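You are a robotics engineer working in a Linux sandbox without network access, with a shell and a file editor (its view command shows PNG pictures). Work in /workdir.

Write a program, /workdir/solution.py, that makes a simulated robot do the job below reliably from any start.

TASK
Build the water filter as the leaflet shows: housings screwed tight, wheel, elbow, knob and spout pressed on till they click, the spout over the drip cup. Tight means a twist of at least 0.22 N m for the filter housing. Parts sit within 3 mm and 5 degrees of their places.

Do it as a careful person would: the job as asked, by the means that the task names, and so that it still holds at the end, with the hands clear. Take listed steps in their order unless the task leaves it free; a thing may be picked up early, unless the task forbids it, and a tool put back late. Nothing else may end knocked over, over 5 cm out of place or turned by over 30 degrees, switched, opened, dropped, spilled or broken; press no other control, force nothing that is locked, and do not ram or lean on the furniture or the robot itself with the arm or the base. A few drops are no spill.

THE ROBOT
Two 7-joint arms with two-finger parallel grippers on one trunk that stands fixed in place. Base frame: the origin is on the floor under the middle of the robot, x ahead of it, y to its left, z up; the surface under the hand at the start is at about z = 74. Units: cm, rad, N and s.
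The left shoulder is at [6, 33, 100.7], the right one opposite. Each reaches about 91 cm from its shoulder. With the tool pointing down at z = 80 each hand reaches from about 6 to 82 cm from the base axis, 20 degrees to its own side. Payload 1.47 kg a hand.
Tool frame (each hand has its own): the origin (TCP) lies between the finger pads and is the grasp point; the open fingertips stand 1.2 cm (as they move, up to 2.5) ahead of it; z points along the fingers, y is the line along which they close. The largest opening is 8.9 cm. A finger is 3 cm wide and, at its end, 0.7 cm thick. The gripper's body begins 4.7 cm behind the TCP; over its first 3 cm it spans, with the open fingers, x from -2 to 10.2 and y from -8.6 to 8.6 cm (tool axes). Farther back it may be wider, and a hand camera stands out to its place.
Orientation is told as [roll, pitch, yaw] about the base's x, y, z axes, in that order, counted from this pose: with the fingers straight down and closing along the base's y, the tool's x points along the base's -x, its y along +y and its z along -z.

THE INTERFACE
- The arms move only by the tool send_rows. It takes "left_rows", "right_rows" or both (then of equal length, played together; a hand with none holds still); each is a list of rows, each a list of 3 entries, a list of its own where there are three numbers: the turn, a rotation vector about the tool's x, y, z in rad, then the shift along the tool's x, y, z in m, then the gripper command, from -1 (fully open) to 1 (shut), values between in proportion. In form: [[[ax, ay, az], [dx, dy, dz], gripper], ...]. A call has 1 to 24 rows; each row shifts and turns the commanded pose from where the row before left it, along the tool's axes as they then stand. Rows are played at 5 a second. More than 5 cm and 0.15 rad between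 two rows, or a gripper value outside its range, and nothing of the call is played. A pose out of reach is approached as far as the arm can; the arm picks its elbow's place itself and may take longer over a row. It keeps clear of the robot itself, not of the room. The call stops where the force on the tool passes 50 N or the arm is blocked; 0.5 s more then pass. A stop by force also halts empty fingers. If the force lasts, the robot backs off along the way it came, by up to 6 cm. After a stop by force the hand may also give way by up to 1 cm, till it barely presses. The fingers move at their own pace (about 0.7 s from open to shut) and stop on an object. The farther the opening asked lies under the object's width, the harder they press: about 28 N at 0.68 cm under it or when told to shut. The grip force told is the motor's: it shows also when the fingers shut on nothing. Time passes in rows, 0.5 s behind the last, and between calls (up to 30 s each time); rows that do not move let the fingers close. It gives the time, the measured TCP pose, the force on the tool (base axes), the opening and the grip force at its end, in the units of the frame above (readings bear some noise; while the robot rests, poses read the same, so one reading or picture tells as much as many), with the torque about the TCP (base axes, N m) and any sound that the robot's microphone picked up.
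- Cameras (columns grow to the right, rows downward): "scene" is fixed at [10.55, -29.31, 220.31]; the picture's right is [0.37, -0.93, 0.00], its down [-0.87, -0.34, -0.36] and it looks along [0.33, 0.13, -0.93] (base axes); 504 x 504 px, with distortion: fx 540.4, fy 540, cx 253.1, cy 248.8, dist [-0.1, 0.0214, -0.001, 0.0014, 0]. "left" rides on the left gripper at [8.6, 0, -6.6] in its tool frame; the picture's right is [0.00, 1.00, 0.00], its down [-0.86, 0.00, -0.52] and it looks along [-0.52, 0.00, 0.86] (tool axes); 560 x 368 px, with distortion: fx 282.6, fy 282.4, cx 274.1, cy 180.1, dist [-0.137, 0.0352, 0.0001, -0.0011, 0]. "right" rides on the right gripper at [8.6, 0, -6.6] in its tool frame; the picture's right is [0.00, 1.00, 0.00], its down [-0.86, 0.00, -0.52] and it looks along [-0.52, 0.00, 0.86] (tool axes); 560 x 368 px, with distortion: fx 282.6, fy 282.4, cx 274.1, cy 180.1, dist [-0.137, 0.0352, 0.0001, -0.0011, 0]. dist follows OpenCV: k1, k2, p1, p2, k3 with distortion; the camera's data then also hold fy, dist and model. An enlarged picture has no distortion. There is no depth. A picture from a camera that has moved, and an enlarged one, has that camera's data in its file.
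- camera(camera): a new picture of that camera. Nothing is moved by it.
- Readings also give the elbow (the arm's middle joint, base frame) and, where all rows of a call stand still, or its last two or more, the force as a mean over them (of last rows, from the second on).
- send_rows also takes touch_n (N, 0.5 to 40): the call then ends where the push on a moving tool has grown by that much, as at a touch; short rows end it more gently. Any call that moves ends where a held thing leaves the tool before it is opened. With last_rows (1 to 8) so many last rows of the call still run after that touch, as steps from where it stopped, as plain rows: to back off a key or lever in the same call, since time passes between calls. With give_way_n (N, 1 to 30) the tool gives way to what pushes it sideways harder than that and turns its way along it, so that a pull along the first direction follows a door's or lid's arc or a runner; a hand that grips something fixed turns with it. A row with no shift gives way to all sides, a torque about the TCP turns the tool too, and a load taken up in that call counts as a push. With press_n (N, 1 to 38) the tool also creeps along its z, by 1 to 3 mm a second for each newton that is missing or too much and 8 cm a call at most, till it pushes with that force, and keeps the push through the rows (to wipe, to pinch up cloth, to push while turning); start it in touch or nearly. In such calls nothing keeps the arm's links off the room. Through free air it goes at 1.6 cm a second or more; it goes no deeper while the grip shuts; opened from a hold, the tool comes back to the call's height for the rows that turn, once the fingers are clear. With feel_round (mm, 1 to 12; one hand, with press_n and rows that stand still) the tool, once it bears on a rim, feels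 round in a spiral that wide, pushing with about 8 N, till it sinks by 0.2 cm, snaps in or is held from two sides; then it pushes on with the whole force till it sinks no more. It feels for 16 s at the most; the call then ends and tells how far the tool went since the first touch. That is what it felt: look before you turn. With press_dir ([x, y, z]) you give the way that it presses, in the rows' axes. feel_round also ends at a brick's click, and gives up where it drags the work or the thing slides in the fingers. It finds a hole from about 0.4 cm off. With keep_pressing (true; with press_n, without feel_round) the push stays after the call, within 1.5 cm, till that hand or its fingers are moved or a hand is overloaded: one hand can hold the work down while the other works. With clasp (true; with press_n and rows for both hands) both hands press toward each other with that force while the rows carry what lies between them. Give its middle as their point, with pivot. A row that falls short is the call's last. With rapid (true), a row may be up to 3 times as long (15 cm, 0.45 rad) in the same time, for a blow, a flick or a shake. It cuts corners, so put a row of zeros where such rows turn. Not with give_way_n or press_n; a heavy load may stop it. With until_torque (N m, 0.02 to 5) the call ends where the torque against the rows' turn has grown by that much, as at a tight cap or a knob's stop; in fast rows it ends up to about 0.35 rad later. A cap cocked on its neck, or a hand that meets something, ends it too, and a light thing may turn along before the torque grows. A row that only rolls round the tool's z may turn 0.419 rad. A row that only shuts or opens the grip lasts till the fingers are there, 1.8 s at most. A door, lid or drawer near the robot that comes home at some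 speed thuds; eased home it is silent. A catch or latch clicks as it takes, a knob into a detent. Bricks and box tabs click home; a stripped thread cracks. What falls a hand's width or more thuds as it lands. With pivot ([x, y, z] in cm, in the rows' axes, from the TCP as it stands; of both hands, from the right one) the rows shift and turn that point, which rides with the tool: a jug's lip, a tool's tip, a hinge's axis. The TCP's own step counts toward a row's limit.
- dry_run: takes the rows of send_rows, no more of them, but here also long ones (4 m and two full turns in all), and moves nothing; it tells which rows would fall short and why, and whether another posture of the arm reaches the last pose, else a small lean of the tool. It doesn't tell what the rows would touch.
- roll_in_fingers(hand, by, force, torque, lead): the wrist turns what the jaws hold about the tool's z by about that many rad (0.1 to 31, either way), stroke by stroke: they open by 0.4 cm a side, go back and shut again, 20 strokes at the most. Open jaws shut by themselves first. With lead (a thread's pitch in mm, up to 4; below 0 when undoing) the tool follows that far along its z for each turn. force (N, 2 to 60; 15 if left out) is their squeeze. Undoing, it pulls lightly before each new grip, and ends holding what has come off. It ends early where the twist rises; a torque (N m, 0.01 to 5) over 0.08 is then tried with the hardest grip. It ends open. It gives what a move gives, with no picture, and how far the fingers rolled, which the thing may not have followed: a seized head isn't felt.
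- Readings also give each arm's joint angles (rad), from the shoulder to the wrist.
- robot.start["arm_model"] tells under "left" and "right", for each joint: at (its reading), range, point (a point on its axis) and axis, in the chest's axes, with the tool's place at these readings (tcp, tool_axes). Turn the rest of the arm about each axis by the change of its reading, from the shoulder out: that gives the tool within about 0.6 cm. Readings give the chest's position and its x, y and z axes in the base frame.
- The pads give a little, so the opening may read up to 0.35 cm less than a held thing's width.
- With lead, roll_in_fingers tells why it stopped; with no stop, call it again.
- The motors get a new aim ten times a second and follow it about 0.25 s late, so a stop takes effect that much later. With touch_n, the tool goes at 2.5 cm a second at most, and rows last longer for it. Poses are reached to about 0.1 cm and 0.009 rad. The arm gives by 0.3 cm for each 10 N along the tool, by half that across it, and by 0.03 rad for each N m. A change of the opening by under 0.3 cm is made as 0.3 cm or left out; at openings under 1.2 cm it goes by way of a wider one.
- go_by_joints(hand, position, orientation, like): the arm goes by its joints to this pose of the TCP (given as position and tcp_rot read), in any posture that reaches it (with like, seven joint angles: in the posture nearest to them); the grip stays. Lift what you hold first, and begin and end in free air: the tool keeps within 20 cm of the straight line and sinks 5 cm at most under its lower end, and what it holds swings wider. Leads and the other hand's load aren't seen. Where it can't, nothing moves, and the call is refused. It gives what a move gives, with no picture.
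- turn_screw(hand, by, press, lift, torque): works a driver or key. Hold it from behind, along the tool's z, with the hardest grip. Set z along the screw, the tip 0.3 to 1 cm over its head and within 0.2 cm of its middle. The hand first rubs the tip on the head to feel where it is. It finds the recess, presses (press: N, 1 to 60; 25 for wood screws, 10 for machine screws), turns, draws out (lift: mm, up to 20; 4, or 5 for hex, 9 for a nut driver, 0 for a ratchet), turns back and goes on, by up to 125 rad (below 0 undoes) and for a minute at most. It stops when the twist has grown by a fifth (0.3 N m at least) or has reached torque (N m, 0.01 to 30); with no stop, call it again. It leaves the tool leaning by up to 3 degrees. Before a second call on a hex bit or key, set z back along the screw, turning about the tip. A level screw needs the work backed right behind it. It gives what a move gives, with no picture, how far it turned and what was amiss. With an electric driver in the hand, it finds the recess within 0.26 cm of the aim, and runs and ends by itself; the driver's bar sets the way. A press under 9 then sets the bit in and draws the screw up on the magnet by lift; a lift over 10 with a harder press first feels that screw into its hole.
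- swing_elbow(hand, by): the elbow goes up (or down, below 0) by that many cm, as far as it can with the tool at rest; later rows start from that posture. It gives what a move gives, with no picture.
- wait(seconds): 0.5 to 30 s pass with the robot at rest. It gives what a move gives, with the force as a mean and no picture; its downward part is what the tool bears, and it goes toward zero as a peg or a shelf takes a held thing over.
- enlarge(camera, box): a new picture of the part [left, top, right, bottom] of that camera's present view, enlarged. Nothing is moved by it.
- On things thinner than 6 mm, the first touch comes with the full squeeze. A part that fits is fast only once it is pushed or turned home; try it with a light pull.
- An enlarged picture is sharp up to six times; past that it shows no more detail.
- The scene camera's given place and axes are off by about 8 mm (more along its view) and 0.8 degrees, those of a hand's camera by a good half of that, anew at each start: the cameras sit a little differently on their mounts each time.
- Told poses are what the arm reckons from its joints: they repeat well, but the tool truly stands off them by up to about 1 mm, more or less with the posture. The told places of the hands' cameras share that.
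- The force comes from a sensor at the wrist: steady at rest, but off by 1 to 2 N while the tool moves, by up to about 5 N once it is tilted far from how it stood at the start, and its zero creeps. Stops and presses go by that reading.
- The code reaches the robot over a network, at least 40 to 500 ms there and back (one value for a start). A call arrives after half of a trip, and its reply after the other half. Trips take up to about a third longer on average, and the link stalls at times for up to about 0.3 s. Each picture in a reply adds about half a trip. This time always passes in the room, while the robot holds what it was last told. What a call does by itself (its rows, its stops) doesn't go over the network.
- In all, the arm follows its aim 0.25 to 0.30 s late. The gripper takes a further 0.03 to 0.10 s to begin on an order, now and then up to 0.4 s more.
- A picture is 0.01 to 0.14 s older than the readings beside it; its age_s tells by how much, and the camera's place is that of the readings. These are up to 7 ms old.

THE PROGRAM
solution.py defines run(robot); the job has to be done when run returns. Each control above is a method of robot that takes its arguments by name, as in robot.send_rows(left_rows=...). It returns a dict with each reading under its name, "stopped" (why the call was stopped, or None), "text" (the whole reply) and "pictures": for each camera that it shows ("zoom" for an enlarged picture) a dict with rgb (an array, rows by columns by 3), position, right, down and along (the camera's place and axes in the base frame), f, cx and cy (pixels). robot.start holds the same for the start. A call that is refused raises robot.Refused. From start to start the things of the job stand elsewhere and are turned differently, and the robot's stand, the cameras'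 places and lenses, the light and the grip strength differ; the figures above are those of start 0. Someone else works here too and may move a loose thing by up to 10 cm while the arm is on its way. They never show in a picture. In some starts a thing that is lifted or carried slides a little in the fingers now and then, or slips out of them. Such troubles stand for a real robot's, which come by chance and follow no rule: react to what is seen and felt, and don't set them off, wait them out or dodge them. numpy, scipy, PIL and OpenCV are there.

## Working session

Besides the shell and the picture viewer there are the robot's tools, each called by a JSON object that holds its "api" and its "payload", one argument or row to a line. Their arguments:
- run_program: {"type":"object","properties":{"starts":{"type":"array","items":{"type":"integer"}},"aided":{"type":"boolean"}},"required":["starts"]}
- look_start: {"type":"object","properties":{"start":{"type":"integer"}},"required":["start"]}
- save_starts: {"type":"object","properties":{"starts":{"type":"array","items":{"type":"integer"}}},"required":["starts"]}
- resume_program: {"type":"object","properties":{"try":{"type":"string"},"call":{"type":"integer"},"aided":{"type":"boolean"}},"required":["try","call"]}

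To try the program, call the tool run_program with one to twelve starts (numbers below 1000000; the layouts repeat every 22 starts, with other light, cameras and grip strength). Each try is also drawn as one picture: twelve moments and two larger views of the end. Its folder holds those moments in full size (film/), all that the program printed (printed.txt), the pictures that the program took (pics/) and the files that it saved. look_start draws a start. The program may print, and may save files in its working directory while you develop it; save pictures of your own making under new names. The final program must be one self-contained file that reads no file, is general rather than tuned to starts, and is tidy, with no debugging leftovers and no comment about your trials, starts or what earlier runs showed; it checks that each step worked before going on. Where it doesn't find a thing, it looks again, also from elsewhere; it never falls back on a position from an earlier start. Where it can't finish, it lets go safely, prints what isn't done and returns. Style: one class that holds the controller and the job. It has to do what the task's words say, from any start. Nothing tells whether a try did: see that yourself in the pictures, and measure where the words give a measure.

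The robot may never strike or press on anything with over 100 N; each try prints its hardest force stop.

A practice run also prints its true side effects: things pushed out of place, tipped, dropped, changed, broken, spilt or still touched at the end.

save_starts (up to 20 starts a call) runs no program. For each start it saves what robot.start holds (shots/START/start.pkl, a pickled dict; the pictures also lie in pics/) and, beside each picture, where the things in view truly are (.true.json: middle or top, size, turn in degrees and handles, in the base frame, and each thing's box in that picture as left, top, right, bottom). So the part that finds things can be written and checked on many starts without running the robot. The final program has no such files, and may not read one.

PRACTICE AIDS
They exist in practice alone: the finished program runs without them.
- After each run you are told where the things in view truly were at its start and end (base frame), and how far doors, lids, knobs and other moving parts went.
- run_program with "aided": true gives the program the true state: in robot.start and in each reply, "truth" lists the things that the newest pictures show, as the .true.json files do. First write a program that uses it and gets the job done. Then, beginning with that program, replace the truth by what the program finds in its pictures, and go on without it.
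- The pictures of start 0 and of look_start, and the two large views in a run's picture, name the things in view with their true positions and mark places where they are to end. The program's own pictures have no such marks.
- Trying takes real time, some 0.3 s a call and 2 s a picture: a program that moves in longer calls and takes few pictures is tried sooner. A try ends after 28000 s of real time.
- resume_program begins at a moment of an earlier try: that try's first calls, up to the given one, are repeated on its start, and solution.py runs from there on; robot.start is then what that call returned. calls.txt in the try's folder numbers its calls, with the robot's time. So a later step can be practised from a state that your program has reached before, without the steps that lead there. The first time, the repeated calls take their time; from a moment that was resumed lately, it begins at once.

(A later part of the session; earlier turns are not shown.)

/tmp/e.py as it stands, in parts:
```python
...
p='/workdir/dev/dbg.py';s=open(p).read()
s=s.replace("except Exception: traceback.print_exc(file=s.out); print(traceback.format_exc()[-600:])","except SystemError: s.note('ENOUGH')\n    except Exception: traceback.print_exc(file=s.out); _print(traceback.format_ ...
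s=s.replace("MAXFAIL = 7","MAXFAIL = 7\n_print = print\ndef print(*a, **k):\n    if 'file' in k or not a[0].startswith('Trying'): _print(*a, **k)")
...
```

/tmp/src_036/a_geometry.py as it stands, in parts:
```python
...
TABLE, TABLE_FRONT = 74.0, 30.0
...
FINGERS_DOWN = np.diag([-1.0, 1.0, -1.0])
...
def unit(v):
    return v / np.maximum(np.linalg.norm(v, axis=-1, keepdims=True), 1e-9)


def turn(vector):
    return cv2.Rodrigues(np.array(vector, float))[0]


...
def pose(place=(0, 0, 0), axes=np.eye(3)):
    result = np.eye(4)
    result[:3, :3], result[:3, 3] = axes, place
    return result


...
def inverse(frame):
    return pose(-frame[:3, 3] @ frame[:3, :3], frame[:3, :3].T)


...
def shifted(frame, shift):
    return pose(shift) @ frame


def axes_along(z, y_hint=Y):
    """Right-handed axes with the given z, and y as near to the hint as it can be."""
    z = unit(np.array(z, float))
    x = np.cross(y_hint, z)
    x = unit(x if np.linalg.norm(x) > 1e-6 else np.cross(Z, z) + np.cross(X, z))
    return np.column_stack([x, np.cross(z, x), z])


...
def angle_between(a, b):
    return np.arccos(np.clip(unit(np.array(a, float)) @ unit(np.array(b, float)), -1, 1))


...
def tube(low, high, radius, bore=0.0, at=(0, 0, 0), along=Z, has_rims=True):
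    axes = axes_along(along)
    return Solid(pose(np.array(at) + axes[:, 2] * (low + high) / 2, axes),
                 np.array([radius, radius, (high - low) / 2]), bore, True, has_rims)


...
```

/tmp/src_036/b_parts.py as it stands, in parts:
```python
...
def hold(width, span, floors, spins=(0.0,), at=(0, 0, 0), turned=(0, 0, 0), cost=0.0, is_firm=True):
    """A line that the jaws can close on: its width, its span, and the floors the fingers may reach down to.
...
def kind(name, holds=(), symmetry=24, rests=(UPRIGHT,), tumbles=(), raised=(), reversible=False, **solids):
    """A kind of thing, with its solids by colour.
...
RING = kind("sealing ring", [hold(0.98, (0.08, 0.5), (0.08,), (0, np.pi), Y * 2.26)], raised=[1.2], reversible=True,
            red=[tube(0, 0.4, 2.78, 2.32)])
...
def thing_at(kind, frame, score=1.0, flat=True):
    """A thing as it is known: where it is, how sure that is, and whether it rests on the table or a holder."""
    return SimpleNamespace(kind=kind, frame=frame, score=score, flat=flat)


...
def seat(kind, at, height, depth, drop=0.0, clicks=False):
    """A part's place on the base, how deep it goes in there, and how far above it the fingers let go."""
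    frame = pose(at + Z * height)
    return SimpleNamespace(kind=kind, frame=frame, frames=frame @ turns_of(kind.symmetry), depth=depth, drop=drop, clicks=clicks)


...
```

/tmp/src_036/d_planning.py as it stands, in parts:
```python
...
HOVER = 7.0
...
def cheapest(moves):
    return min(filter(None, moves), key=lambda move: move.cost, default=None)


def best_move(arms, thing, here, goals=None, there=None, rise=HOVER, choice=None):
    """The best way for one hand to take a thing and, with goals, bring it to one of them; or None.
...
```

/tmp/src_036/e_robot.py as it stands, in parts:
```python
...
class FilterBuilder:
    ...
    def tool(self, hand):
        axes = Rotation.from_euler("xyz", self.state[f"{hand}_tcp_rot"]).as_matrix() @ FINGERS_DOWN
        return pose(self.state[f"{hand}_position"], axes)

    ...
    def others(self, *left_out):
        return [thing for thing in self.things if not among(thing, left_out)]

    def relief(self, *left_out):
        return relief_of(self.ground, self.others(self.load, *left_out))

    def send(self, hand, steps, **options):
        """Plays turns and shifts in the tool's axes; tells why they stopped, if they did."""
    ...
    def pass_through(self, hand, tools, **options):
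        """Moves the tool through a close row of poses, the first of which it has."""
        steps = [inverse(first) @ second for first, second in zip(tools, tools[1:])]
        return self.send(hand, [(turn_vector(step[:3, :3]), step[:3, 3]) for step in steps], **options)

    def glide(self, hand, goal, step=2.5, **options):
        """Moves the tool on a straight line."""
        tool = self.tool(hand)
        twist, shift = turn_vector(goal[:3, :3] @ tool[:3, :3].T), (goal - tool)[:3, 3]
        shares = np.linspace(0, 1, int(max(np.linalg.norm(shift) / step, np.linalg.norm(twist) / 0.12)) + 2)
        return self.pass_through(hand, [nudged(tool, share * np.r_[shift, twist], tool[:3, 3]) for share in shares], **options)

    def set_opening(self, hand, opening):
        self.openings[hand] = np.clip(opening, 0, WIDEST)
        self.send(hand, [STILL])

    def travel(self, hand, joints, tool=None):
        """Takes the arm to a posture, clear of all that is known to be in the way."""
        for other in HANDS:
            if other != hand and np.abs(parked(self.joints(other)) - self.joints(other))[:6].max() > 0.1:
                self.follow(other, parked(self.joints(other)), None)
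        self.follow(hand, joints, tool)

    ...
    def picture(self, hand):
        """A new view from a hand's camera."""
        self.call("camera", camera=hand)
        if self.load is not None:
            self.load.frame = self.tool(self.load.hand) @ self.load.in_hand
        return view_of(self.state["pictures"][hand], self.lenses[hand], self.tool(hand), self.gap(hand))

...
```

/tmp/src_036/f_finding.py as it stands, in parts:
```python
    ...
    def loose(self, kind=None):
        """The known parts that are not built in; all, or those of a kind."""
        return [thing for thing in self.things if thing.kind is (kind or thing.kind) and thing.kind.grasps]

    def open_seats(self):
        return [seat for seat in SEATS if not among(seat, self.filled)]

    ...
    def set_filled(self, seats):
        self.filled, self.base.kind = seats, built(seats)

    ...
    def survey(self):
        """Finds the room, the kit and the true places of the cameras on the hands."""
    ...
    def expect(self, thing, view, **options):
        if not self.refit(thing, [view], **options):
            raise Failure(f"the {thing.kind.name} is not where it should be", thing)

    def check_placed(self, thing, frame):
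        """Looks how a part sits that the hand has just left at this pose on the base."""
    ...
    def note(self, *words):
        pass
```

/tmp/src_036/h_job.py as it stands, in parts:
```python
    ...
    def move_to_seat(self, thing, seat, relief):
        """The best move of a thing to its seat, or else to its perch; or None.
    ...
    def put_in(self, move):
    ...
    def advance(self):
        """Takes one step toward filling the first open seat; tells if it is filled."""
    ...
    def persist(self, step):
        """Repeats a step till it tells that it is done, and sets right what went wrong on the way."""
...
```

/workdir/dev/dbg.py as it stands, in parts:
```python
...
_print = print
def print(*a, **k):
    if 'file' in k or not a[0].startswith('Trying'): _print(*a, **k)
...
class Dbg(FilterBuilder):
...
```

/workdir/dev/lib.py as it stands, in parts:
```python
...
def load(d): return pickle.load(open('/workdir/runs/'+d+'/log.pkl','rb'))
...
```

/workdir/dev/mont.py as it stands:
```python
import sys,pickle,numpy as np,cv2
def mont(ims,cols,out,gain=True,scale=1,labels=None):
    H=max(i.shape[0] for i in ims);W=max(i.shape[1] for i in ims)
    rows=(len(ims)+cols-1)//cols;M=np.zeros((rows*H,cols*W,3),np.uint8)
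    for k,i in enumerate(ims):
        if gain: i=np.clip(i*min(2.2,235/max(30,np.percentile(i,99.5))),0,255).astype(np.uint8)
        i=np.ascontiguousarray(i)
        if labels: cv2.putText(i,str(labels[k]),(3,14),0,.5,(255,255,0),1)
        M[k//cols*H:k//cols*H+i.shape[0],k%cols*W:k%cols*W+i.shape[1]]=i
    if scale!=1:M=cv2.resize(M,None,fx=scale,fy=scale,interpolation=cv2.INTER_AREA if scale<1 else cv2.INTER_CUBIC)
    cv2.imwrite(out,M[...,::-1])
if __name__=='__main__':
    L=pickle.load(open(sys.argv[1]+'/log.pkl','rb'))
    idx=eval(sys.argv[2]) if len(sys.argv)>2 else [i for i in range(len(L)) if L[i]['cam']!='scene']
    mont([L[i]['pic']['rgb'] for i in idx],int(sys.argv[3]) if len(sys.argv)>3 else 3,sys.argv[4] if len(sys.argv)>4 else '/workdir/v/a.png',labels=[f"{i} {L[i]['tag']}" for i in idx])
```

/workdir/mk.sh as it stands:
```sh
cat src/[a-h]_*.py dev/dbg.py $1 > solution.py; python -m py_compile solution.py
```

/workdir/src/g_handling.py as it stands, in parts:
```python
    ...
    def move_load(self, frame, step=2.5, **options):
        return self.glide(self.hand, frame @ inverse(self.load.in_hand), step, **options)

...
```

```bash
cd /workdir; for d in runs/03[456]_*; do echo -n "${d#runs/}: "; awk '/TAKE sediment/{exit} /TAKE sealing/{printf " T"} /height of ring/{printf "p"} /PLUCK sealing/{printf "K"} /FAILURE/{printf "F"} /SEATED seal/{printf "."} END{print ""}' $d/out.txt; done; awk '/TAKE sealing/{n++} n==3{print}' runs/036_start60/out.txt | grep -v -e ' pic ' -e route -e go_b | sed 's/ M \[[^]]*\]//; s/^ *//; s/  */ /g' | cut -c1-150 | head -48
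```

```text
034_start22:  T. Tp. T T.
034_start24:  T. T. Tp.
034_start26:  T. Tp. TpFFFFFFFF
034_start27:  T. T. Tp.
034_start28: F T. Tp. T.
034_start39:  T. T. T Tp.
034_start40:  T. T. TF.
034_start41:  T. T. T.
035_start26:  T. T. T.
035_start27:  T. T. T.
035_start29:  T. T. T T.
035_start30:  T. Tp. Tp.
035_start31:  Tp. T. T.
035_start32:  T. T. T.
035_start33:  TFp. T. Tpp.
035_start39:  Tp. T. T T.
036_start45:  T. T. T.
036_start47:  T. T. T.
036_start51:  T. Tpp. T TF T.
036_start56:  T. T. TF Tp.
036_start57:  T. T. T.
036_start58:  T. T. T.
036_start59:  TppK TF. T. T.
036_start60:  T. Tp. TpppFK TFpK TFppp.
TAKE sealing ring left cost 0.1 lean 0 w 0.98 [55.9 35.52 75.2 ]
119 send l p [65.1 -0.61 90.13] F [ 0.5 0.5 -0.1] g 3.4 0.0 
refit sealing ring [-0.05 0.31 0. ] 0.89
122 send l {'touch_n': 12} p [54.34 37.45 81.3 ] F [0.5 0.7 0.2] g 3.4 0.1 
123 send l {'touch_n': 6} p [54.22 37.39 77.69] F [ 0.2 0.6 -0.3] g 3.4 0.2 
124 send l p [54.22 37.39 77.68] F [0.5 0.6 0.1] g 0.97 27.0 
125 send l {'touch_n': 15} p [54.21 37.43 84.71] F [0.6 0.4 0. ] g 0.97 27.2 
refit base [0.03 0.04 0. ] 0.77
load [ 0.05 -0.05 -0.06] [ 0. -0. -0.] 0.24
load [ 0.1 -0.01 -0.13] [ 0. 0. -0.] 0.19
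load [ 0.01 -0.01 0.19] [-0.03 0.05 0. ] 0.09
load [-0.02 -0.03 -0.11] [ 0. -0.19 -0. ] -0.0
load [ 0.06 -0.03 -0. ] [ 0.01 -0.08 -0. ] 0.0
load [ 0.17 -0.01 0.02] [-0.01 0.1 0. ] 0.02
load [0.29 0.01 0.06] [-0. 0.17 -0. ] -0.01
off [ 0.07 -0.04 -2.96]
129 send l {'touch_n': 8} p [64.45 -7.25 81.52] F [ 0.4 0.1 -0.5] g 0.97 26.8 
refit base [0.05 0. 0. ] 0.77
load [-0.02 -0.02 -0.01] [-0. 0. 0.] 0.34
load [ 0.01 -0.01 -0.03] [-0. 0.01 -0. ] 0.3
load [-0.06 -0. 0.25] [-0.03 0.06 0. ] 0.16
load [-0.1 -0.02 -0.02] [ 0. -0.19 -0. ] 0.04
load [ 0.01 -0.01 0.08] [ 0.01 -0.08 -0. ] 0.06
load [ 0.06 -0. -0.03] [ 0.01 0.05 -0. ] 0.17
load [0.2 0.02 0.1 ] [-0. 0.16 -0. ] 0.07
off [-0.03 0.06 -0.65]
131 send l {'touch_n': 8} p [64.32 -7.29 81.52] F [0.8 0.6 0. ] g 0.97 26.8 
132 send l {'touch_n': 5} p [64.46 -7.21 80.86] F [0.5 0.7 0.3] g 0.97 27.2 
height [ 0.09 0. -0. ]
133 send l p [64.46 -7.2 80.86] F [0.6 0.7 0.1] g 1.48 0.0 
134 send l {'touch_n': 6} p [64.48 -7.19 87.86] F [ 0.8 0.6 -0.1] g 1.48 0.1 
refit base [-0.07 -0.02 0. ] 0.83
PLACED sealing ring [5.78 0.61 3.56] tilt 16.7 yaw -178.7 0.91
TRUE [5.8 0.65 3.9 ] z [2.7 5.2] tilt 15 yaw 171.0
138 send l p [66.52 -5.6 89.63] F [ 0.9 0.1 -0.1] g 4.01 0.0 
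refit sealing ring [0.02 0.04 0. ] 0.85
141 send l p [ 63.4 -10.81 88.54] F [0.6 0.7 0.1] g 0.0 22.2 
142 send l {'touch_n': 8} p [ 63.4 -10.71 83.07] F [0.4 0.4 0.8] g 0.0 22.0 
143 send l {'touch_n': 2} p [ 63.36 -10.73 81.54] F [-0.2 0.6 1. ] g 0.0 21.4 stopped in row 14 (left hand): TOUCH
144 send l {'press_n': 3} p [ 62.52 -10.95 81.25] F [0.3 0.5 0.1] g 0.0 22.1 
145 send l {'touch_n': 5} p [ 62.54 -10.9 80.7 ] F [-0.9 0.1 -0.7] g 0.0 21.4 stopped in row 6 (left hand): TOUCH
height of ring [-0.87 -0.16 -0.86]
146 send l {'touch_n': 8} p [ 62.65 -10.92 87.84] F [0.7 0.4 0.2] g 0.0 22.0 
147 send l p [ 62.65 -10.91 87.8 ] F [0.7 0.5 0.1] g 5.04 0.0 
refit base [-0.01 0.02 0. ] 0.9
PLACED sealing ring [5.83 0.61 3.65] tilt 13.2 yaw -177.9 0.94
TRUE [5.8 0.55 3.9 ] z [2.8 5. ] tilt 13 yaw 172.0
151 send l p [61.92 -8.21 89.58] F [0.5 0.4 0.2] g 4.05 0.0 
```

```bash
cd /workdir/dev && cat > t33.py <<'EOF'
from lib import *
import re
def vec(l,key): return np.array(l.split(key)[1].split('[')[1].split(']')[0].split(),float)
rows=[]
for d in sorted(glob.glob('/workdir/runs/03[3456]_*')):
    try: L=pickle.load(open(d+'/log.pkl','rb'))
    except Exception: continue
    ls=open(d+'/out.txt').read().split('TAKE sediment')[0].split('\n')
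    for i,l in enumerate(ls):
        if l.strip().startswith('height [') and "{'touch_n': 5}" in ls[i-1]:
            pl=[k for k in range(i,min(i+22,len(ls))) if 'PLACED sealing' in ls[k] or 'TAKE' in ls[k] or 'FAIL' in ls[k]]
            if not pl or 'PLACED' not in ls[pl[0]]: continue
            k=pl[0];tilt=float(ls[k+1].split('tilt')[1].split()[0]) if 'TRUE' in ls[k+1] else -1
            res=vec(l,'height');n=int(ls[i-1].split()[0])
            e=[p for p in L['pics'] if p['n']<n][-1];T=e['tool']
            ring=min([f for a,f in e['things'] if a=='sealing ring'],key=lambda f:np.linalg.norm((f-T)[:3,3]))
            g=unit((T-ring)[:3,3]*(1,1,0)-T[:3,0]*((T-ring)[:3,3]@T[:3,0]));x=unit(T[:3,0]*(1,1,0));g=unit(g*(1,1,0))
            up=None
            if tilt>8:
                e2=[p for p in L['pics'] if p['n']>n][2];r2=min([f for a,f in e2['things'] if a=='sealing ring'],key=lambda f:np.linalg.norm((f-ring)[:3,3]))
                up=unit((Z-r2[:3,2]*r2[2,2])*(1,1,0))
            print(d[-11:],e['cam'][0],'res x %.2f g %.2f z %.2f |%.2f|'%(res@x,res@g,res[2],np.hypot(*res[:2])),'' if up is None else 'HANG up x %.1f g %.1f'%(up@x,up@g)) if up is not None else rows.append((res@x,res@g,res[2]))
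rows=np.array(rows);print(len(rows),rows.mean(0),rows.std(0),np.sort(np.hypot(*rows.T[:2])).round(2))
EOF
python t33.py
```

```text
033_start24 l res x -0.02 g 0.07 z 0.03 |0.07| HANG up x -1.0 g 0.0
033_start24 l res x -0.00 g -0.06 z 0.00 |0.06| HANG up x 0.4 g 0.9
033_start26 l res x 0.08 g -0.04 z -0.00 |0.09| HANG up x -0.8 g 0.5
033_start27 l res x -0.03 g -0.09 z 0.06 |0.09| HANG up x 0.8 g 0.6
033_start28 l res x 0.02 g 0.01 z 0.18 |0.02| HANG up x 1.0 g 0.2
033_start39 l res x 0.08 g 0.01 z 0.02 |0.08| HANG up x -1.0 g -0.1
033_start39 r res x -0.01 g -0.01 z -0.01 |0.01| HANG up x -0.5 g 0.9
034_start22 r res x 0.02 g 0.02 z -0.01 |0.03| HANG up x -0.9 g -0.5
034_start24 l res x 0.05 g -0.09 z 0.02 |0.10| HANG up x -0.9 g 0.4
034_start26 l res x 0.05 g 0.04 z 0.06 |0.06| HANG up x -0.8 g -0.6
034_start26 l res x -0.01 g 0.08 z 0.64 |0.09| HANG up x -0.4 g -0.9
034_start27 l res x -0.05 g -0.02 z 0.07 |0.05| HANG up x 0.2 g 1.0
034_start28 l res x 0.01 g 0.01 z 0.62 |0.01| HANG up x -0.4 g -0.9
034_start39 r res x -0.03 g -0.04 z -0.01 |0.05| HANG up x 0.4 g 0.9
035_start30 l res x -0.12 g -0.03 z 0.04 |0.12| HANG up x 0.6 g -0.8
035_start30 l res x -0.02 g 0.00 z 0.03 |0.02| HANG up x 0.1 g 1.0
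035_start31 l res x 0.05 g -0.04 z 0.04 |0.06| HANG up x -0.4 g 0.9
035_start33 l res x -0.04 g 0.05 z 0.04 |0.06| HANG up x 0.9 g -0.3
035_start39 l res x 0.02 g 0.02 z 0.03 |0.03| HANG up x -0.9 g -0.5
036_start51 l res x -0.09 g -0.07 z -0.02 |0.12| HANG up x 0.9 g 0.4
036_start56 l res x 0.05 g -0.03 z 0.02 |0.06| HANG up x -0.5 g 0.9
036_start59 l res x 0.06 g -0.04 z 0.02 |0.07| HANG up x 0.5 g 0.9
036_start60 l res x -0.07 g -0.00 z -0.07 |0.07| HANG up x 1.0 g -0.2
036_start60 l res x -0.08 g -0.04 z -0.00 |0.09| HANG up x 1.0 g 0.2
68 [-0.     0.002  0.026] [0.041 0.044 0.052] [0.01 0.01 0.02 0.02 0.02 0.02 0.02 0.02 0.02 0.02 0.03 0.03 0.03 0.03 0.03 0.03 0.03 0.03 0.03 0.03 0.04 0.04 0.04 0.04 0.04 0.04 0.05 0.05 0.05
 0.05 0.05 0.05 0.05 0.05 0.05 0.05 0.05 0.05 0.05 0.06 0.06 0.06 0.06 0.06 0.07 0.07 0.07 0.07 0.07 0.07 0.07 0.07 0.08 0.08 0.08 0.08 0.08 0.08
 0.08 0.08 0.09 0.09 0.09 0.09 0.09 0.1  0.11 0.13]
```

```bash
cd /workdir && cat > dev/x1.py <<'EOF'
def main(s):
    h='left'
    for P in ((60,10,92),(66,-5,90)):
        g=pose(P,turn(Z*0.7)@FINGERS_DOWN)
        s.glide(h,shifted(g,Z*0.6))
        for gain in (1,0.5,1,0.5):
            s.glide(h,shifted(g,Z*0.6))
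            s.glide(h,g,0.2,touch_n=5);out=[(s.tool(h)-g)[:2,3]]
            for i in range(5):
                t=s.tool(h)
                s.send(h,[(np.zeros(3),gain*(g-t)[:3,3]@t[:3,:3])]);out.append((s.tool(h)-g)[:2,3])
            _print(gain,*np.round(out,2))
EOF
sh mk.sh dev/x1.py; mkdir -p /tmp/ck036; cp ck/* /tmp/ck036/
```

```text
(no output)
```

{"api": "run_program", "payload": {
  "starts": [0],
  "aided": true
}}

```text
start 0: the program ran to its end; ended at 58 s after 58 calls; force stops 0; side effects: none; picture: runs/037_start0/film.png
truly, at the start (base frame, cm): water filter base middle [62.9, -14.2, 76.4], turned -86.0 degrees; sealing ring middle [47.8, 28.2, 75.4], turned 95.0 degrees; sediment cartridge middle [92.6, 25.4, 77.5], turned 107.0 degrees; cartridge cap middle [86.9, -40.4, 75.1], turned -107.0 degrees; sealing ring middle [48.5, 20.7, 75.4], turned 95.0 degrees; carbon cartridge middle [46.1, -0.8, 77.5], turned 16.0 degrees; cartridge cap middle [48.0, -47.4, 75.1], turned -41.0 degrees; sealing ring middle [49.1, 13.3, 75.4], turned 95.0 degrees; mineral cartridge middle [70.4, 26.5, 77.5], turned 25.0 degrees; cartridge cap middle [56.3, -50.3, 75.1], turned -76.0 degrees; top bar middle [75.4, -13.5, 75.4], turned -90.0 degrees; spout collar middle [47.6, -25.9, 75.0], turned -167.0 degrees; drip cup middle [40.2, -13.4, 75.1], turned 115.0 degrees; drip grid middle [86.0, -51.9, 75.3], turned 15.0 degrees; filter housing middle [65.8, 19.6, 76.7], turned 3.0 degrees; filter housing middle [70.3, 10.4, 76.7], turned 9.0 degrees
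truly, at the end (base frame, cm): water filter base middle [62.9, -14.2, 76.4], turned -86.0 degrees; sealing ring middle [47.8, 28.2, 75.4], turned 95.0 degrees; sediment cartridge middle [92.6, 25.4, 77.5], turned 107.0 degrees; cartridge cap middle [86.9, -40.4, 75.1], turned -107.0 degrees; sealing ring middle [48.5, 20.7, 75.4], turned 95.0 degrees; carbon cartridge middle [46.1, -0.8, 77.5], turned 16.0 degrees; cartridge cap middle [48.0, -47.4, 75.1], turned -41.0 degrees; sealing ring middle [49.1, 13.3, 75.4], turned 95.0 degrees; mineral cartridge middle [70.4, 26.5, 77.5], turned 25.0 degrees; cartridge cap middle [56.3, -50.3, 75.1], turned -76.0 degrees; top bar middle [75.4, -13.5, 75.4], turned -90.0 degrees; spout collar middle [47.6, -25.9, 75.0], turned -167.0 degrees; drip cup middle [40.2, -13.4, 75.1], turned 115.0 degrees; drip grid middle [86.0, -51.9, 75.3], turned 15.0 degrees; filter housing middle [65.8, 19.6, 76.7], turned 3.0 degrees; filter housing middle [70.3, 10.4, 76.7], turned 9.0 degrees
1 [-0.06  0.01] [ 0.05 -0.01] [-0.09  0.02] [ 0.06 -0.04] [0.   0.07] [ 0.01 -0.04]
0.5 [ 0.04 -0.05] [ 0.02 -0.04] [ 0.03 -0.04] [-0.01  0.06] [-0.01  0.05] [ 0.02 -0.05]
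1 [-0.01  0.04] [ 0.05 -0.05] [-0.05 -0.02] [0.06 0.02] [-0.05 -0.01] [0.06 0.02]
0.5 [-0.02  0.  ] [-0.03 -0.02] [0.07 0.02] [0.06 0.01] [-0.04 -0.04] [-0.04 -0.03]
1 [-0.06  0.09] [-0.04 -0.05] [-0.1   0.07] [-0.01 -0.09] [0.01 0.08] [ 0.03 -0.03]
0.5 [-0.08  0.  ] [-0.07  0.02] [-0.07  0.02] [-0.07  0.02] [-0.07  0.02] [-0.07  0.02]
1 [-0.02  0.09] [ 0.02 -0.06] [-0.02  0.03] [ 0.05 -0.07] [-0.02  0.05] [0.01 0.02]
0.5 [-0.14  0.1 ] [-0.15  0.07] [-0.1   0.05] [-0.06  0.03] [-0.07  0.02] [-0.07  0.03]
```

```bash
cd /workdir && cat > dev/x1.py <<'EOF'
ASTRIDE = kind("ring on its collar", [hold(5.6, (0.2, 0.7), (0.15,))], symmetry=2, red=[tube(0, 0.4, 2.78)])
rng = np.random.default_rng()
def lower(s, goal, beyond, force=5):
    if s.load.kind is RING and goal[2, 3] > TABLE + 3: goal = shifted(goal, turn(Z * rng.uniform(0, 7)) @ X * 0.17)
    return FilterBuilder.lower(s, goal, beyond, force)
def press_ring_down(self, ring, seat):
    on_base = seat.frame @ pose(axes=axes_along(Z, self.base.frame[:3, :3].T @ (ring.frame[:3, 2] * ring.frame[2, 2])))
    move = best_move(self.arms, thing_at(ASTRIDE, self.base.frame @ on_base), self.relief(ring))
    if move is None:
        self.note('NOMOVE'); return False
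    hand, held = move.hand, inverse(self.base.frame) @ move.frame @ move.grasp.tool
    self.set_opening(hand, 7.0)
    self.travel(hand, move.joints)
    self.expect(self.base, self.picture(hand), reach=0.2)
    tool, inward = self.base.frame @ held, -(self.base.frame @ on_base)[:3, 1]
    self.glide(hand, shifted(tool, 2.5 * Z), touch_n=8)
    if not self.glide(hand, tool, 0.5, touch_n=5):
        self.pass_through(hand, [shifted(tool, a * inward + b * Z) for a, b in ((0, 0), (0.35, 0), (0.7, 0), (0.8, 0.2), (0.87, 0.5), (0.93, 0.8), (0.96, 1.0), (0.96, 1.0), (0.96, 1.0), (1, 0.7), (1.03, 0.35), (1.05, 0.05), (0.2, 0.05))])
    self.note("height of ring", np.degrees(angle_between(tool[:3, 2], -Z)).round())
    self.glide(hand, shifted(self.tool(hand), HOVER * Z), touch_n=12)
    self.check_placed(ring, self.base.frame @ seat.frame)
    return True
Dbg.lower, Dbg.press_ring_down = lower, press_ring_down
def main(s):
    s.survey()
    for i in range(3): s.persist(s.advance)
EOF
sh mk.sh dev/x1.py; grep -n -A8 "^def axes_along" src/a_geometry.py; grep -n -A4 "^def fingertip" src/a_geometry.py
```

```text
76:def axes_along(z, y_hint=Y):
77-    """Right-handed axes with the given z, and y as near to the hint as it can be."""
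78-    z = unit(np.array(z, float))
79-    x = np.cross(y_hint, z)
80-    x = unit(x if np.linalg.norm(x) > 1e-6 else np.cross(Z, z) + np.cross(X, z))
81-    return np.column_stack([x, np.cross(z, x), z])
82-
83-
84-def heading(vector):
211:def fingertip(gap):
212-    """How far the fingertips stand ahead of the TCP; they swing on an arc."""
213-    return np.sqrt(5.5 ** 2 - (gap / 2 - 0.9) ** 2) - 3.0
214-
215-
```

{"api": "run_program", "payload": {
  "starts": [62,63,74,77],
  "aided": true
}}

```text
start 62: the program ran to its end; ended at 644 s after 327 calls; force stops 0; side effects: none; picture: runs/038_start62/film.png
truly, at the start (base frame, cm): water filter base middle [61.4, -13.5, 76.4], turned -90.0 degrees; sealing ring middle [49.6, 27.2, 75.4], turned 105.0 degrees; sediment cartridge middle [49.3, -8.1, 77.5], turned -163.0 degrees; cartridge cap middle [47.7, -18.1, 75.1], turned -17.0 degrees; sealing ring middle [51.6, 19.9, 75.4], turned 105.0 degrees; carbon cartridge middle [73.3, 23.6, 77.5], turned 83.0 degrees; cartridge cap middle [55.3, -53.0, 75.1], turned 62.0 degrees; sealing ring middle [53.5, 12.7, 75.4], turned 105.0 degrees; mineral cartridge middle [87.2, 14.9, 77.5], turned 14.0 degrees; cartridge cap middle [43.5, -51.9, 75.1], turned -27.0 degrees; top bar middle [75.8, -17.2, 75.4], turned -93.0 degrees; spout collar middle [85.6, -39.0, 75.0], turned 75.0 degrees; drip cup middle [42.5, -35.9, 75.1], turned 112.0 degrees; drip grid middle [54.6, -41.4, 75.3], turned -159.0 degrees; filter housing middle [36.5, 17.5, 76.7], turned 30.0 degrees; filter housing middle [63.2, 19.3, 76.7], turned -2.0 degrees
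truly, at the end (base frame, cm): water filter base middle [61.5, -13.3, 76.4], turned -91.0 degrees; sealing ring middle [65.7, -10.8, 77.9], turned 131.0 degrees; sediment cartridge middle [49.3, -8.1, 77.5], turned -163.0 degrees; cartridge cap middle [47.7, -18.1, 75.1], turned -17.0 degrees; sealing ring middle [65.7, -2.4, 77.0], turned -67.0 degrees; carbon cartridge middle [73.3, 23.6, 77.5], turned 83.0 degrees; cartridge cap middle [55.3, -53.0, 75.1], turned 62.0 degrees; sealing ring middle [53.5, 12.6, 75.4], turned 105.0 degrees; mineral cartridge middle [87.2, 14.9, 77.5], turned 14.0 degrees; cartridge cap middle [43.5, -51.9, 75.1], turned -27.0 degrees; top bar middle [75.8, -17.2, 75.4], turned -93.0 degrees; spout collar middle [85.6, -39.0, 75.0], turned 75.0 degrees; drip cup middle [42.5, -35.9, 75.1], turned 112.0 degrees; drip grid middle [54.6, -41.4, 75.3], turned -159.0 degrees; filter housing middle [36.5, 17.5, 76.7], turned 30.0 degrees; filter housing middle [63.2, 19.3, 76.7], turned -2.0 degrees
 File "solution.py", line 2402, in main
    for i in range(3): s.persist(s.advance)
                       ~~~~~~~~~^^^^^^^^^^^
  File "solution.py", line 2231, in persist
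    raise failure or Failure("a part cannot be brought to its place")
<run_path>.Failure: a part cannot be brought to its place

start 63: the program ran to its end; ended at 338 s after 188 calls; force stops 0; side effects: none; picture: runs/038_start63/film.png
truly, at the start (base frame, cm): water filter base middle [61.4, -3.5, 76.4], turned -90.0 degrees; sealing ring middle [46.7, 31.1, 75.4], turned 71.0 degrees; sediment cartridge middle [49.5, 40.8, 77.5], turned -39.0 degrees; cartridge cap middle [43.9, -43.9, 75.1], turned -16.0 degrees; sealing ring middle [44.2, 24.0, 75.4], turned 71.0 degrees; carbon cartridge middle [44.5, 2.0, 77.5], turned 127.0 degrees; cartridge cap middle [52.1, -36.8, 75.1], turned 72.0 degrees; sealing ring middle [41.7, 16.9, 75.4], turned 71.0 degrees; mineral cartridge middle [64.0, 35.6, 77.5], turned 73.0 degrees; cartridge cap middle [74.6, -19.7, 75.1], turned 43.0 degrees; top bar middle [75.3, 5.4, 75.4], turned -94.0 degrees; spout collar middle [61.2, -45.4, 75.0], turned -118.0 degrees; drip cup middle [46.0, -22.6, 75.1], turned -109.0 degrees; drip grid middle [80.3, -36.9, 75.3], turned 98.0 degrees; filter housing middle [88.2, 32.6, 76.7], turned 159.0 degrees; filter housing middle [78.8, 25.6, 76.7], turned 86.0 degrees
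truly, at the end (base frame, cm): water filter base middle [61.4, -3.5, 76.4], turned -90.0 degrees; sealing ring middle [65.5, 7.3, 77.0], turned -67.0 degrees; cartridge cap middle [43.9, -43.9, 75.1], turned -16.0 degrees; sealing ring middle [44.2, 24.0, 75.4], turned 71.0 degrees; carbon cartridge middle [44.5, 2.0, 77.5], turned 127.0 degrees; cartridge cap middle [52.1, -36.8, 75.1], turned 72.0 degrees; sealing ring middle [65.4, -1.0, 77.9], turned -61.0 degrees; mineral cartridge middle [64.0, 35.6, 77.5], turned 73.0 degrees; cartridge cap middle [74.6, -19.7, 75.1], turned 43.0 degrees; top bar middle [75.3, 5.4, 75.4], turned -94.0 degrees; spout collar middle [61.2, -45.4, 75.0], turned -118.0 degrees; drip cup middle [46.0, -22.6, 75.1], turned -109.0 degrees; drip grid middle [80.3, -36.9, 75.3], turned 98.0 degrees; filter housing middle [88.2, 32.6, 76.7], turned 159.0 degrees; filter housing middle [78.8, 25.6, 76.7], turned 86.0 degrees; filter housing middle [70.1, 25.7, 76.7], turned 73.0 degrees
 File "solution.py", line 2402, in main
    for i in range(3): s.persist(s.advance)
                       ~~~~~~~~~^^^^^^^^^^^
  File "solution.py", line 2231, in persist
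    raise failure or Failure("a part cannot be brought to its place")
<run_path>.Failure: a part cannot be brought to its place

start 74: the program ran to its end; ended at 290 s after 170 calls; force stops 0; side effects: none; picture: runs/038_start74/film.png
truly, at the start (base frame, cm): water filter base middle [51.7, 0.5, 76.4], turned -1.0 degrees; sealing ring middle [51.0, 37.9, 75.4], turned 102.0 degrees; sediment cartridge middle [87.4, 35.4, 77.5], turned -33.0 degrees; cartridge cap middle [56.6, -38.4, 75.1], turned 8.0 degrees; sealing ring middle [52.7, 30.5, 75.4], turned 102.0 degrees; carbon cartridge middle [64.1, 20.7, 77.5], turned -116.0 degrees; cartridge cap middle [83.1, -33.7, 75.1], turned 87.0 degrees; sealing ring middle [54.3, 23.2, 75.4], turned 102.0 degrees; mineral cartridge middle [61.6, 14.6, 77.5], turned -112.0 degrees; cartridge cap middle [38.3, -41.9, 75.1], turned -94.0 degrees; top bar middle [73.4, -1.3, 75.4], turned -91.0 degrees; spout collar middle [58.6, -15.3, 75.0], turned 12.0 degrees; drip cup middle [91.2, -31.6, 75.1], turned 79.0 degrees; drip grid middle [46.6, -20.8, 75.3], turned -127.0 degrees; filter housing middle [39.4, 24.9, 76.7], turned 141.0 degrees; filter housing middle [63.1, 35.0, 76.7], turned -111.0 degrees
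truly, at the end (base frame, cm): water filter base middle [51.7, 0.5, 76.4], turned -1.0 degrees; sealing ring middle [51.0, 37.9, 75.4], turned 102.0 degrees; sediment cartridge middle [87.4, 35.4, 77.5], turned -33.0 degrees; cartridge cap middle [56.6, -38.4, 75.1], turned 8.0 degrees; sealing ring middle [52.5, 30.5, 75.4], turned 102.0 degrees; carbon cartridge middle [64.1, 20.7, 77.5], turned -116.0 degrees; cartridge cap middle [83.1, -33.7, 75.1], turned 87.0 degrees; sealing ring middle [41.1, 4.8, 78.0], turned 10.0 degrees; mineral cartridge middle [61.6, 14.6, 77.5], turned -112.0 degrees; cartridge cap middle [38.3, -41.9, 75.1], turned -94.0 degrees; top bar middle [73.4, -1.3, 75.4], turned -91.0 degrees; spout collar middle [58.6, -15.3, 75.0], turned 12.0 degrees; drip cup middle [91.2, -31.6, 75.1], turned 79.0 degrees; drip grid middle [46.6, -20.8, 75.3], turned -127.0 degrees; filter housing middle [39.4, 24.9, 76.7], turned 141.0 degrees; filter housing middle [63.1, 35.0, 76.7], turned -111.0 degrees
 File "solution.py", line 2402, in main
    for i in range(3): s.persist(s.advance)
                       ~~~~~~~~~^^^^^^^^^^^
  File "solution.py", line 2231, in persist
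    raise failure or Failure("a part cannot be brought to its place")
<run_path>.Failure: a part cannot be brought to its place

start 77: the program ran to its end; ended at 345 s after 180 calls; force stops 0; side effects: none; picture: runs/038_start77/film.png
truly, at the start (base frame, cm): water filter base middle [62.6, -8.4, 76.4], turned 97.0 degrees; sealing ring middle [43.1, 30.2, 75.4], turned 107.0 degrees; sediment cartridge middle [75.1, 17.8, 77.5], turned -129.0 degrees; cartridge cap middle [35.5, -16.4, 75.1], turned -32.0 degrees; sealing ring middle [45.3, 23.0, 75.4], turned 107.0 degrees; carbon cartridge middle [40.0, -7.5, 77.5], turned 85.0 degrees; cartridge cap middle [64.3, -34.3, 75.1], turned -21.0 degrees; sealing ring middle [47.4, 15.8, 75.4], turned 107.0 degrees; mineral cartridge middle [61.8, 36.2, 77.5], turned 175.0 degrees; cartridge cap middle [58.0, -46.1, 75.1], turned -35.0 degrees; top bar middle [75.4, -8.5, 75.4], turned -90.0 degrees; spout collar middle [83.6, -44.3, 75.0], turned 168.0 degrees; drip cup middle [55.4, -36.6, 75.1], turned -168.0 degrees; drip grid middle [46.9, -42.1, 75.3], turned -126.0 degrees; filter housing middle [88.3, 29.1, 76.7], turned 145.0 degrees; filter housing middle [65.1, 22.7, 76.7], turned 79.0 degrees
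truly, at the end (base frame, cm): water filter base middle [62.6, -8.4, 76.4], turned 96.0 degrees; sealing ring middle [43.1, 30.2, 75.4], turned 107.0 degrees; sediment cartridge middle [75.1, 17.8, 77.5], turned -129.0 degrees; cartridge cap middle [35.5, -16.4, 75.1], turned -32.0 degrees; sealing ring middle [45.3, 23.0, 75.4], turned 107.0 degrees; carbon cartridge middle [40.0, -7.5, 77.5], turned 85.0 degrees; cartridge cap middle [64.3, -34.3, 75.1], turned -21.0 degrees; sealing ring middle [59.6, -19.6, 77.9], turned 100.0 degrees; mineral cartridge middle [61.8, 36.2, 77.5], turned 175.0 degrees; cartridge cap middle [58.0, -46.1, 75.1], turned -35.0 degrees; top bar middle [75.4, -8.5, 75.4], turned -90.0 degrees; spout collar middle [83.6, -44.3, 75.0], turned 168.0 degrees; drip cup middle [55.4, -36.6, 75.1], turned -168.0 degrees; drip grid middle [46.9, -42.1, 75.3], turned -126.0 degrees; filter housing middle [88.3, 29.1, 76.7], turned 145.0 degrees; filter housing middle [65.1, 22.7, 76.7], turned 79.0 degrees
                                ~~~~~~~~~~~~~~^^^^^^^
  File "solution.py", line 2112, in pluck_out
    self.lift(HOVER)
    ~~~~~~~~~^^^^^^^
  File "solution.py", line 1855, in lift
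    raise Failure(f"the {self.load.kind.name} did not come up")
<run_path>.Failure: the sealing ring did not come up
```

```bash
cd /workdir; for n in 62 63 74 77; do echo -n "$n: "; grep -e TRUE -e 'height of' -e NOMOVE -e SEATED runs/038_start$n/out.txt | awk '/TRUE \[/{for(i=1;i<NF;i++) if($i=="tilt") printf "%s ",$(i+1)} /height of/{printf "(%s) ",$NF} /NOMOVE/{printf "NM "} /SEATED/{printf "| "} END{print ""}'; done; grep -B4 -A6 -m2 'height of' runs/038_start74/out.txt | grep -v -e ' pic ' -e route -e go_b | sed 's/^ *//; s/  */ /g' | cut -c1-150; grep -m3 -n ' pic ' runs/038_start74/out.txt | head -1; grep -A8 -m1 'height of' runs/038_start74/out.txt | grep ' pic '; cat dev/pv.py | head -20
```

```text
62: 19 (60.0) 19 (60.0) 19 (60.0) 19 (60.0) 19 (60.0) 18 (60.0) 18 (60.0) 18 NM (60.0) 0 | 17 (0.0) 17 (0.0) 17 (0.0) 17 (0.0) 17 (0.0) 17 (0.0) 17 (0.0) 17 (0.0) 17 (0.0) 17 (0.0) 17 (0.0) 17 
63: 0 | 18 (0.0) 18 (0.0) 18 (0.0) 18 (0.0) 18 (0.0) 18 (0.0) 18 (0.0) 18 (0.0) 18 (0.0) 18 (0.0) 18 (0.0) 18 
74: 21 (60.0) 22 (0.0) 20 (0.0) 20 (0.0) 20 (0.0) 19 (0.0) 20 (0.0) 20 (0.0) 20 (0.0) 18 (0.0) 19 (0.0) 19 
77: 16 (60.0) 17 (60.0) 15 NM (0.0) 24 (0.0) 24 (0.0) 16 (0.0) 16 (0.0) 16 (0.0) 16 (0.0) 17 (0.0) 17 
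refit base [ 0.12 -0.01 0. ] 0.86
64 send l {'touch_n': 8} p [41.45 5.96 81.87] F [ 0.1 -0.4 -0.1] M [ 0.02 0.01 -0.02] g 6.97 0.0 
65 send l {'touch_n': 5} p [41.46 5.95 79.49] F [ 0.1 -0.4 -0.3] M [ 0.01 0.02 -0.03] g 6.97 0.0 
66 send l p [41.23 5.98 79.49] F [ 0.2 -0.2 -0.2] M [-0.02 0.02 -0.03] g 6.97 0.1 
height of ring 60.0
67 send l {'touch_n': 12} p [41.21 6. 86.45] F [-0.1 -0.2 -0.3] M [-0.03 0. -0.01] g 6.97 0.0 
refit base [-0.01 -0.02 0. ] 0.86
--
refit base [-0.09 0.04 0. ] 0.86
74 send l {'touch_n': 8} p [41. 4.93 81.5 ] F [-0.3 -0.2 0.4] M [ 0.04 -0.04 0.01] g 6.97 0.0 
75 send l {'touch_n': 5} p [41.05 4.91 79.16] F [ 0. -0.2 0.4] M [ 0.03 -0.01 0. ] g 6.97 0.0 
76 send l p [41.06 5.11 79.2 ] F [ 0. -0.1 0.3] M [ 0.02 -0.02 0. ] g 6.97 0.0 
height of ring 0.0
77 send l {'touch_n': 12} p [41.06 5.14 86.26] F [ 0.1 -0.3 0.3] M [0.04 0. 0. ] g 6.97 0.0 
refit base [ 0.01 -0.01 0. ] 0.85
7:5 pic 0 right
68 pic 24 left
70 pic 25 left
from lib import *
d=sorted(glob.glob('/workdir/runs/'+sys.argv[1]+'*'))[-1];L=pickle.load(open(d+'/log.pkl','rb'))['pics']
idx=eval(sys.argv[2]);cols=int(sys.argv[3]) if len(sys.argv)>3 else 3;mode=sys.argv[4] if len(sys.argv)>4 else ''
ims=[]
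for i in idx:
    e=L[i]
    if e['tool'] is None or 'dist' not in e['pic'] or 'r' in mode: im=cv2.imdecode(e['pic']['rgb'],1)
    else:
        v=getview(e);items=[(STAND.shape if 'stand' in n else NEXT_KIT.shape if 'next' in n else kind_named(n).shape,f) for n,f in e['things']];v.blockers=items;im=draw(v,items,.25)
    if 'c' in mode: im=cv2.resize(im[90:350,135:415],None,fx=2,fy=2,interpolation=cv2.INTER_CUBIC)
    ims.append(im)
mont(ims,cols,'/workdir/v/a.png',labels=[i%len(L) for i in idx])
```

```bash
cd /workdir && python - <<'EOF'
t=open('dev/x1.py').read()
t=t.replace("hold(5.6, (0.2, 0.7), (0.15,))","hold(6.6, (0.15, 0.7), (0.12,))").replace("self.set_opening(hand, 7.0)","self.set_opening(hand, 6.6)").replace("a * inward","(a - 0.2 * (a > 0)) * inward")
t=t[:t.index('def main')]+'''def main(s):
    if not s.resumed: s.survey(); s.note('SURVEYED')
    n=0
    while len(s.filled) < 3 and n < 10:
        n += 1
        try: s.advance()
        except Failure as e: s.note('FAILURE', e); break
'''
open('dev/x1.py','w').write(t)
EOF
sh mk.sh dev/x1.py; cat > dev/rs.sh <<'EOF'
for d in /workdir/runs/$1*; do echo -n "${d##*/}: "; grep -e TRUE -e 'height of' -e NOMOVE -e SEATED -e FAILURE -e PLUCK -e 'TAKE seal' $d/out.txt | awk '/TRUE \[/{for(i=1;i<NF;i++) if($i=="tilt") printf "%s ",$(i+1)} /height of/{printf "(%s) ",$NF} /NOMOVE/{printf "NM "} /PLUCK/{printf "K "} /TAKE/{printf "T "} /FAILURE/{printf "F "} /SEATED seal/{printf "| "} END{print ""}'; done
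EOF
```

```text
(no output)
```

{"api": "run_program", "payload": {
  "starts": [74,77],
  "aided": true
}}

```text
start 74: the program ran to its end; ended at 106 s after 68 calls; force stops 0; side effects: none; picture: runs/039_start74/film.png
truly, at the start (base frame, cm): water filter base middle [51.7, 0.5, 76.4], turned -1.0 degrees; sealing ring middle [51.0, 37.9, 75.4], turned 102.0 degrees; sediment cartridge middle [87.4, 35.4, 77.5], turned -33.0 degrees; cartridge cap middle [56.6, -38.4, 75.1], turned 8.0 degrees; sealing ring middle [52.7, 30.5, 75.4], turned 102.0 degrees; carbon cartridge middle [64.1, 20.7, 77.5], turned -116.0 degrees; cartridge cap middle [83.1, -33.7, 75.1], turned 87.0 degrees; sealing ring middle [54.3, 23.2, 75.4], turned 102.0 degrees; mineral cartridge middle [61.6, 14.6, 77.5], turned -112.0 degrees; cartridge cap middle [38.3, -41.9, 75.1], turned -94.0 degrees; top bar middle [73.4, -1.3, 75.4], turned -91.0 degrees; spout collar middle [58.6, -15.3, 75.0], turned 12.0 degrees; drip cup middle [91.2, -31.6, 75.1], turned 79.0 degrees; drip grid middle [46.6, -20.8, 75.3], turned -127.0 degrees; filter housing middle [39.4, 24.9, 76.7], turned 141.0 degrees; filter housing middle [63.1, 35.0, 76.7], turned -111.0 degrees
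truly, at the end (base frame, cm): water filter base middle [51.7, 0.5, 76.4], turned -1.0 degrees; sealing ring middle [51.0, 37.9, 75.4], turned 102.0 degrees; sediment cartridge middle [87.4, 35.4, 77.5], turned -33.0 degrees; cartridge cap middle [56.6, -38.4, 75.1], turned 8.0 degrees; sealing ring middle [52.6, 30.5, 75.4], turned 102.0 degrees; carbon cartridge middle [64.1, 20.7, 77.5], turned -116.0 degrees; cartridge cap middle [83.1, -33.7, 75.1], turned 87.0 degrees; sealing ring middle [41.6, 4.8, 78.2], turned 10.0 degrees; mineral cartridge middle [61.6, 14.6, 77.5], turned -112.0 degrees; cartridge cap middle [38.3, -41.9, 75.1], turned -94.0 degrees; top bar middle [73.4, -1.3, 75.4], turned -91.0 degrees; spout collar middle [58.6, -15.3, 75.0], turned 12.0 degrees; drip cup middle [91.2, -31.6, 75.1], turned 79.0 degrees; drip grid middle [46.6, -20.8, 75.3], turned -127.0 degrees; filter housing middle [39.4, 24.9, 76.7], turned 141.0 degrees; filter housing middle [63.1, 35.0, 76.7], turned -111.0 degrees

start 77: the program ran to its end; ended at 278 s after 149 calls; force stops 0; side effects: none; picture: runs/039_start77/film.png
truly, at the start (base frame, cm): water filter base middle [62.6, -8.4, 76.4], turned 97.0 degrees; sealing ring middle [43.1, 30.2, 75.4], turned 107.0 degrees; sediment cartridge middle [75.1, 17.8, 77.5], turned -129.0 degrees; cartridge cap middle [35.5, -16.4, 75.1], turned -32.0 degrees; sealing ring middle [45.3, 23.0, 75.4], turned 107.0 degrees; carbon cartridge middle [40.0, -7.5, 77.5], turned 85.0 degrees; cartridge cap middle [64.3, -34.3, 75.1], turned -21.0 degrees; sealing ring middle [47.4, 15.8, 75.4], turned 107.0 degrees; mineral cartridge middle [61.8, 36.2, 77.5], turned 175.0 degrees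; cartridge cap middle [58.0, -46.1, 75.1], turned -35.0 degrees; top bar middle [75.4, -8.5, 75.4], turned -90.0 degrees; spout collar middle [83.6, -44.3, 75.0], turned 168.0 degrees; drip cup middle [55.4, -36.6, 75.1], turned -168.0 degrees; drip grid middle [46.9, -42.1, 75.3], turned -126.0 degrees; filter housing middle [88.3, 29.1, 76.7], turned 145.0 degrees; filter housing middle [65.1, 22.7, 76.7], turned 79.0 degrees
truly, at the end (base frame, cm): water filter base middle [62.6, -8.4, 76.4], turned 97.0 degrees; sealing ring middle [58.8, -11.4, 77.0], turned 177.0 degrees; sediment cartridge middle [75.1, 17.8, 77.5], turned -129.0 degrees; cartridge cap middle [35.5, -16.4, 75.1], turned -32.0 degrees; sealing ring middle [57.8, -3.1, 77.0], turned 173.0 degrees; carbon cartridge middle [40.0, -7.5, 77.5], turned 85.0 degrees; cartridge cap middle [64.3, -34.3, 75.1], turned -21.0 degrees; sealing ring middle [59.7, -19.6, 77.0], turned 109.0 degrees; mineral cartridge middle [61.8, 36.2, 77.5], turned 175.0 degrees; cartridge cap middle [58.0, -46.1, 75.1], turned -35.0 degrees; top bar middle [75.4, -8.5, 75.4], turned -90.0 degrees; spout collar middle [83.6, -44.3, 75.0], turned 168.0 degrees; drip cup middle [55.4, -36.6, 75.1], turned -168.0 degrees; drip grid middle [46.9, -42.1, 75.3], turned -126.0 degrees; filter housing middle [88.3, 29.1, 76.7], turned 145.0 degrees; filter housing middle [65.1, 22.7, 76.7], turned 79.0 degrees
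```

```bash
cd /workdir; sh dev/rs.sh 039; grep -h CHECKP runs/039*/out.txt | grep SURV
```

```text
039_start74: T 18 NM K T F 
039_start77: T 0 | T 12 (0.0) 0 | T 17 (0.0) 20 (0.0) 15 (0.0) 13 (0.0) 0 
    CHECKPOINT SURVEYED call 43 t 68.7 /workdir/ck/58_29_93_31_-35_102_69.gz
    CHECKPOINT SURVEYED call 38 t 70.9 /workdir/ck/55_-9_86_31_-35_102_71.gz
```

```bash
cd /workdir && cat > dev/x1.py <<'EOF'
rng = np.random.default_rng()
def lower(self, goal, beyond, force=5):
    if not (self.load.kind is RING and goal[2, 3] > TABLE + 3): return FilterBuilder.lower(self, goal, beyond, force)
    a = rng.uniform(0, 7); goal = goal @ pose(turn(Z * a) @ X * 0.15)
    rings = [goal @ pose((0, 2.26 - out, up), turn(X * tilt)) @ pose(-2.26 * Y) for out, up, tilt in (
        (0.55, 1.4, 0.24), (0.55, 1.0, 0.24), (0.55, 0.6, 0.24), (0.35, 0.4, 0.24), (0.15, 0.2, 0.24), (0.02, 0.15, 0.2), (-0.1, 0.1, 0.16), (-0.15, 0.05, 0.125), (-0.2, 0, 0.095))]
    self.move_load(rings[0], touch_n=8)
    self.pass_through(self.hand, [self.tool(self.hand), *(rings @ inverse(self.load.in_hand))], touch_n=8)
    self.note('height of', np.degrees(a).round() % 360)
    return 0
Dbg.lower = lower
def main(s):
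    if not s.resumed: s.survey(); s.note('SURVEYED')
    for i in range(3):
        seat = s.open_seats()[0]
        rings = [r for r in s.loose(RING) if r.flat]
        move = cheapest(s.move_to_seat(r, seat, s.relief(r)) for r in rings)
        try: s.put_in(move)
        except Failure as e: s.note('FAILURE', e); break
        s.things = s.others(move.thing); s.set_filled([*s.filled, seat])
EOF
sh mk.sh dev/x1.py
```

```text
(no output)
```

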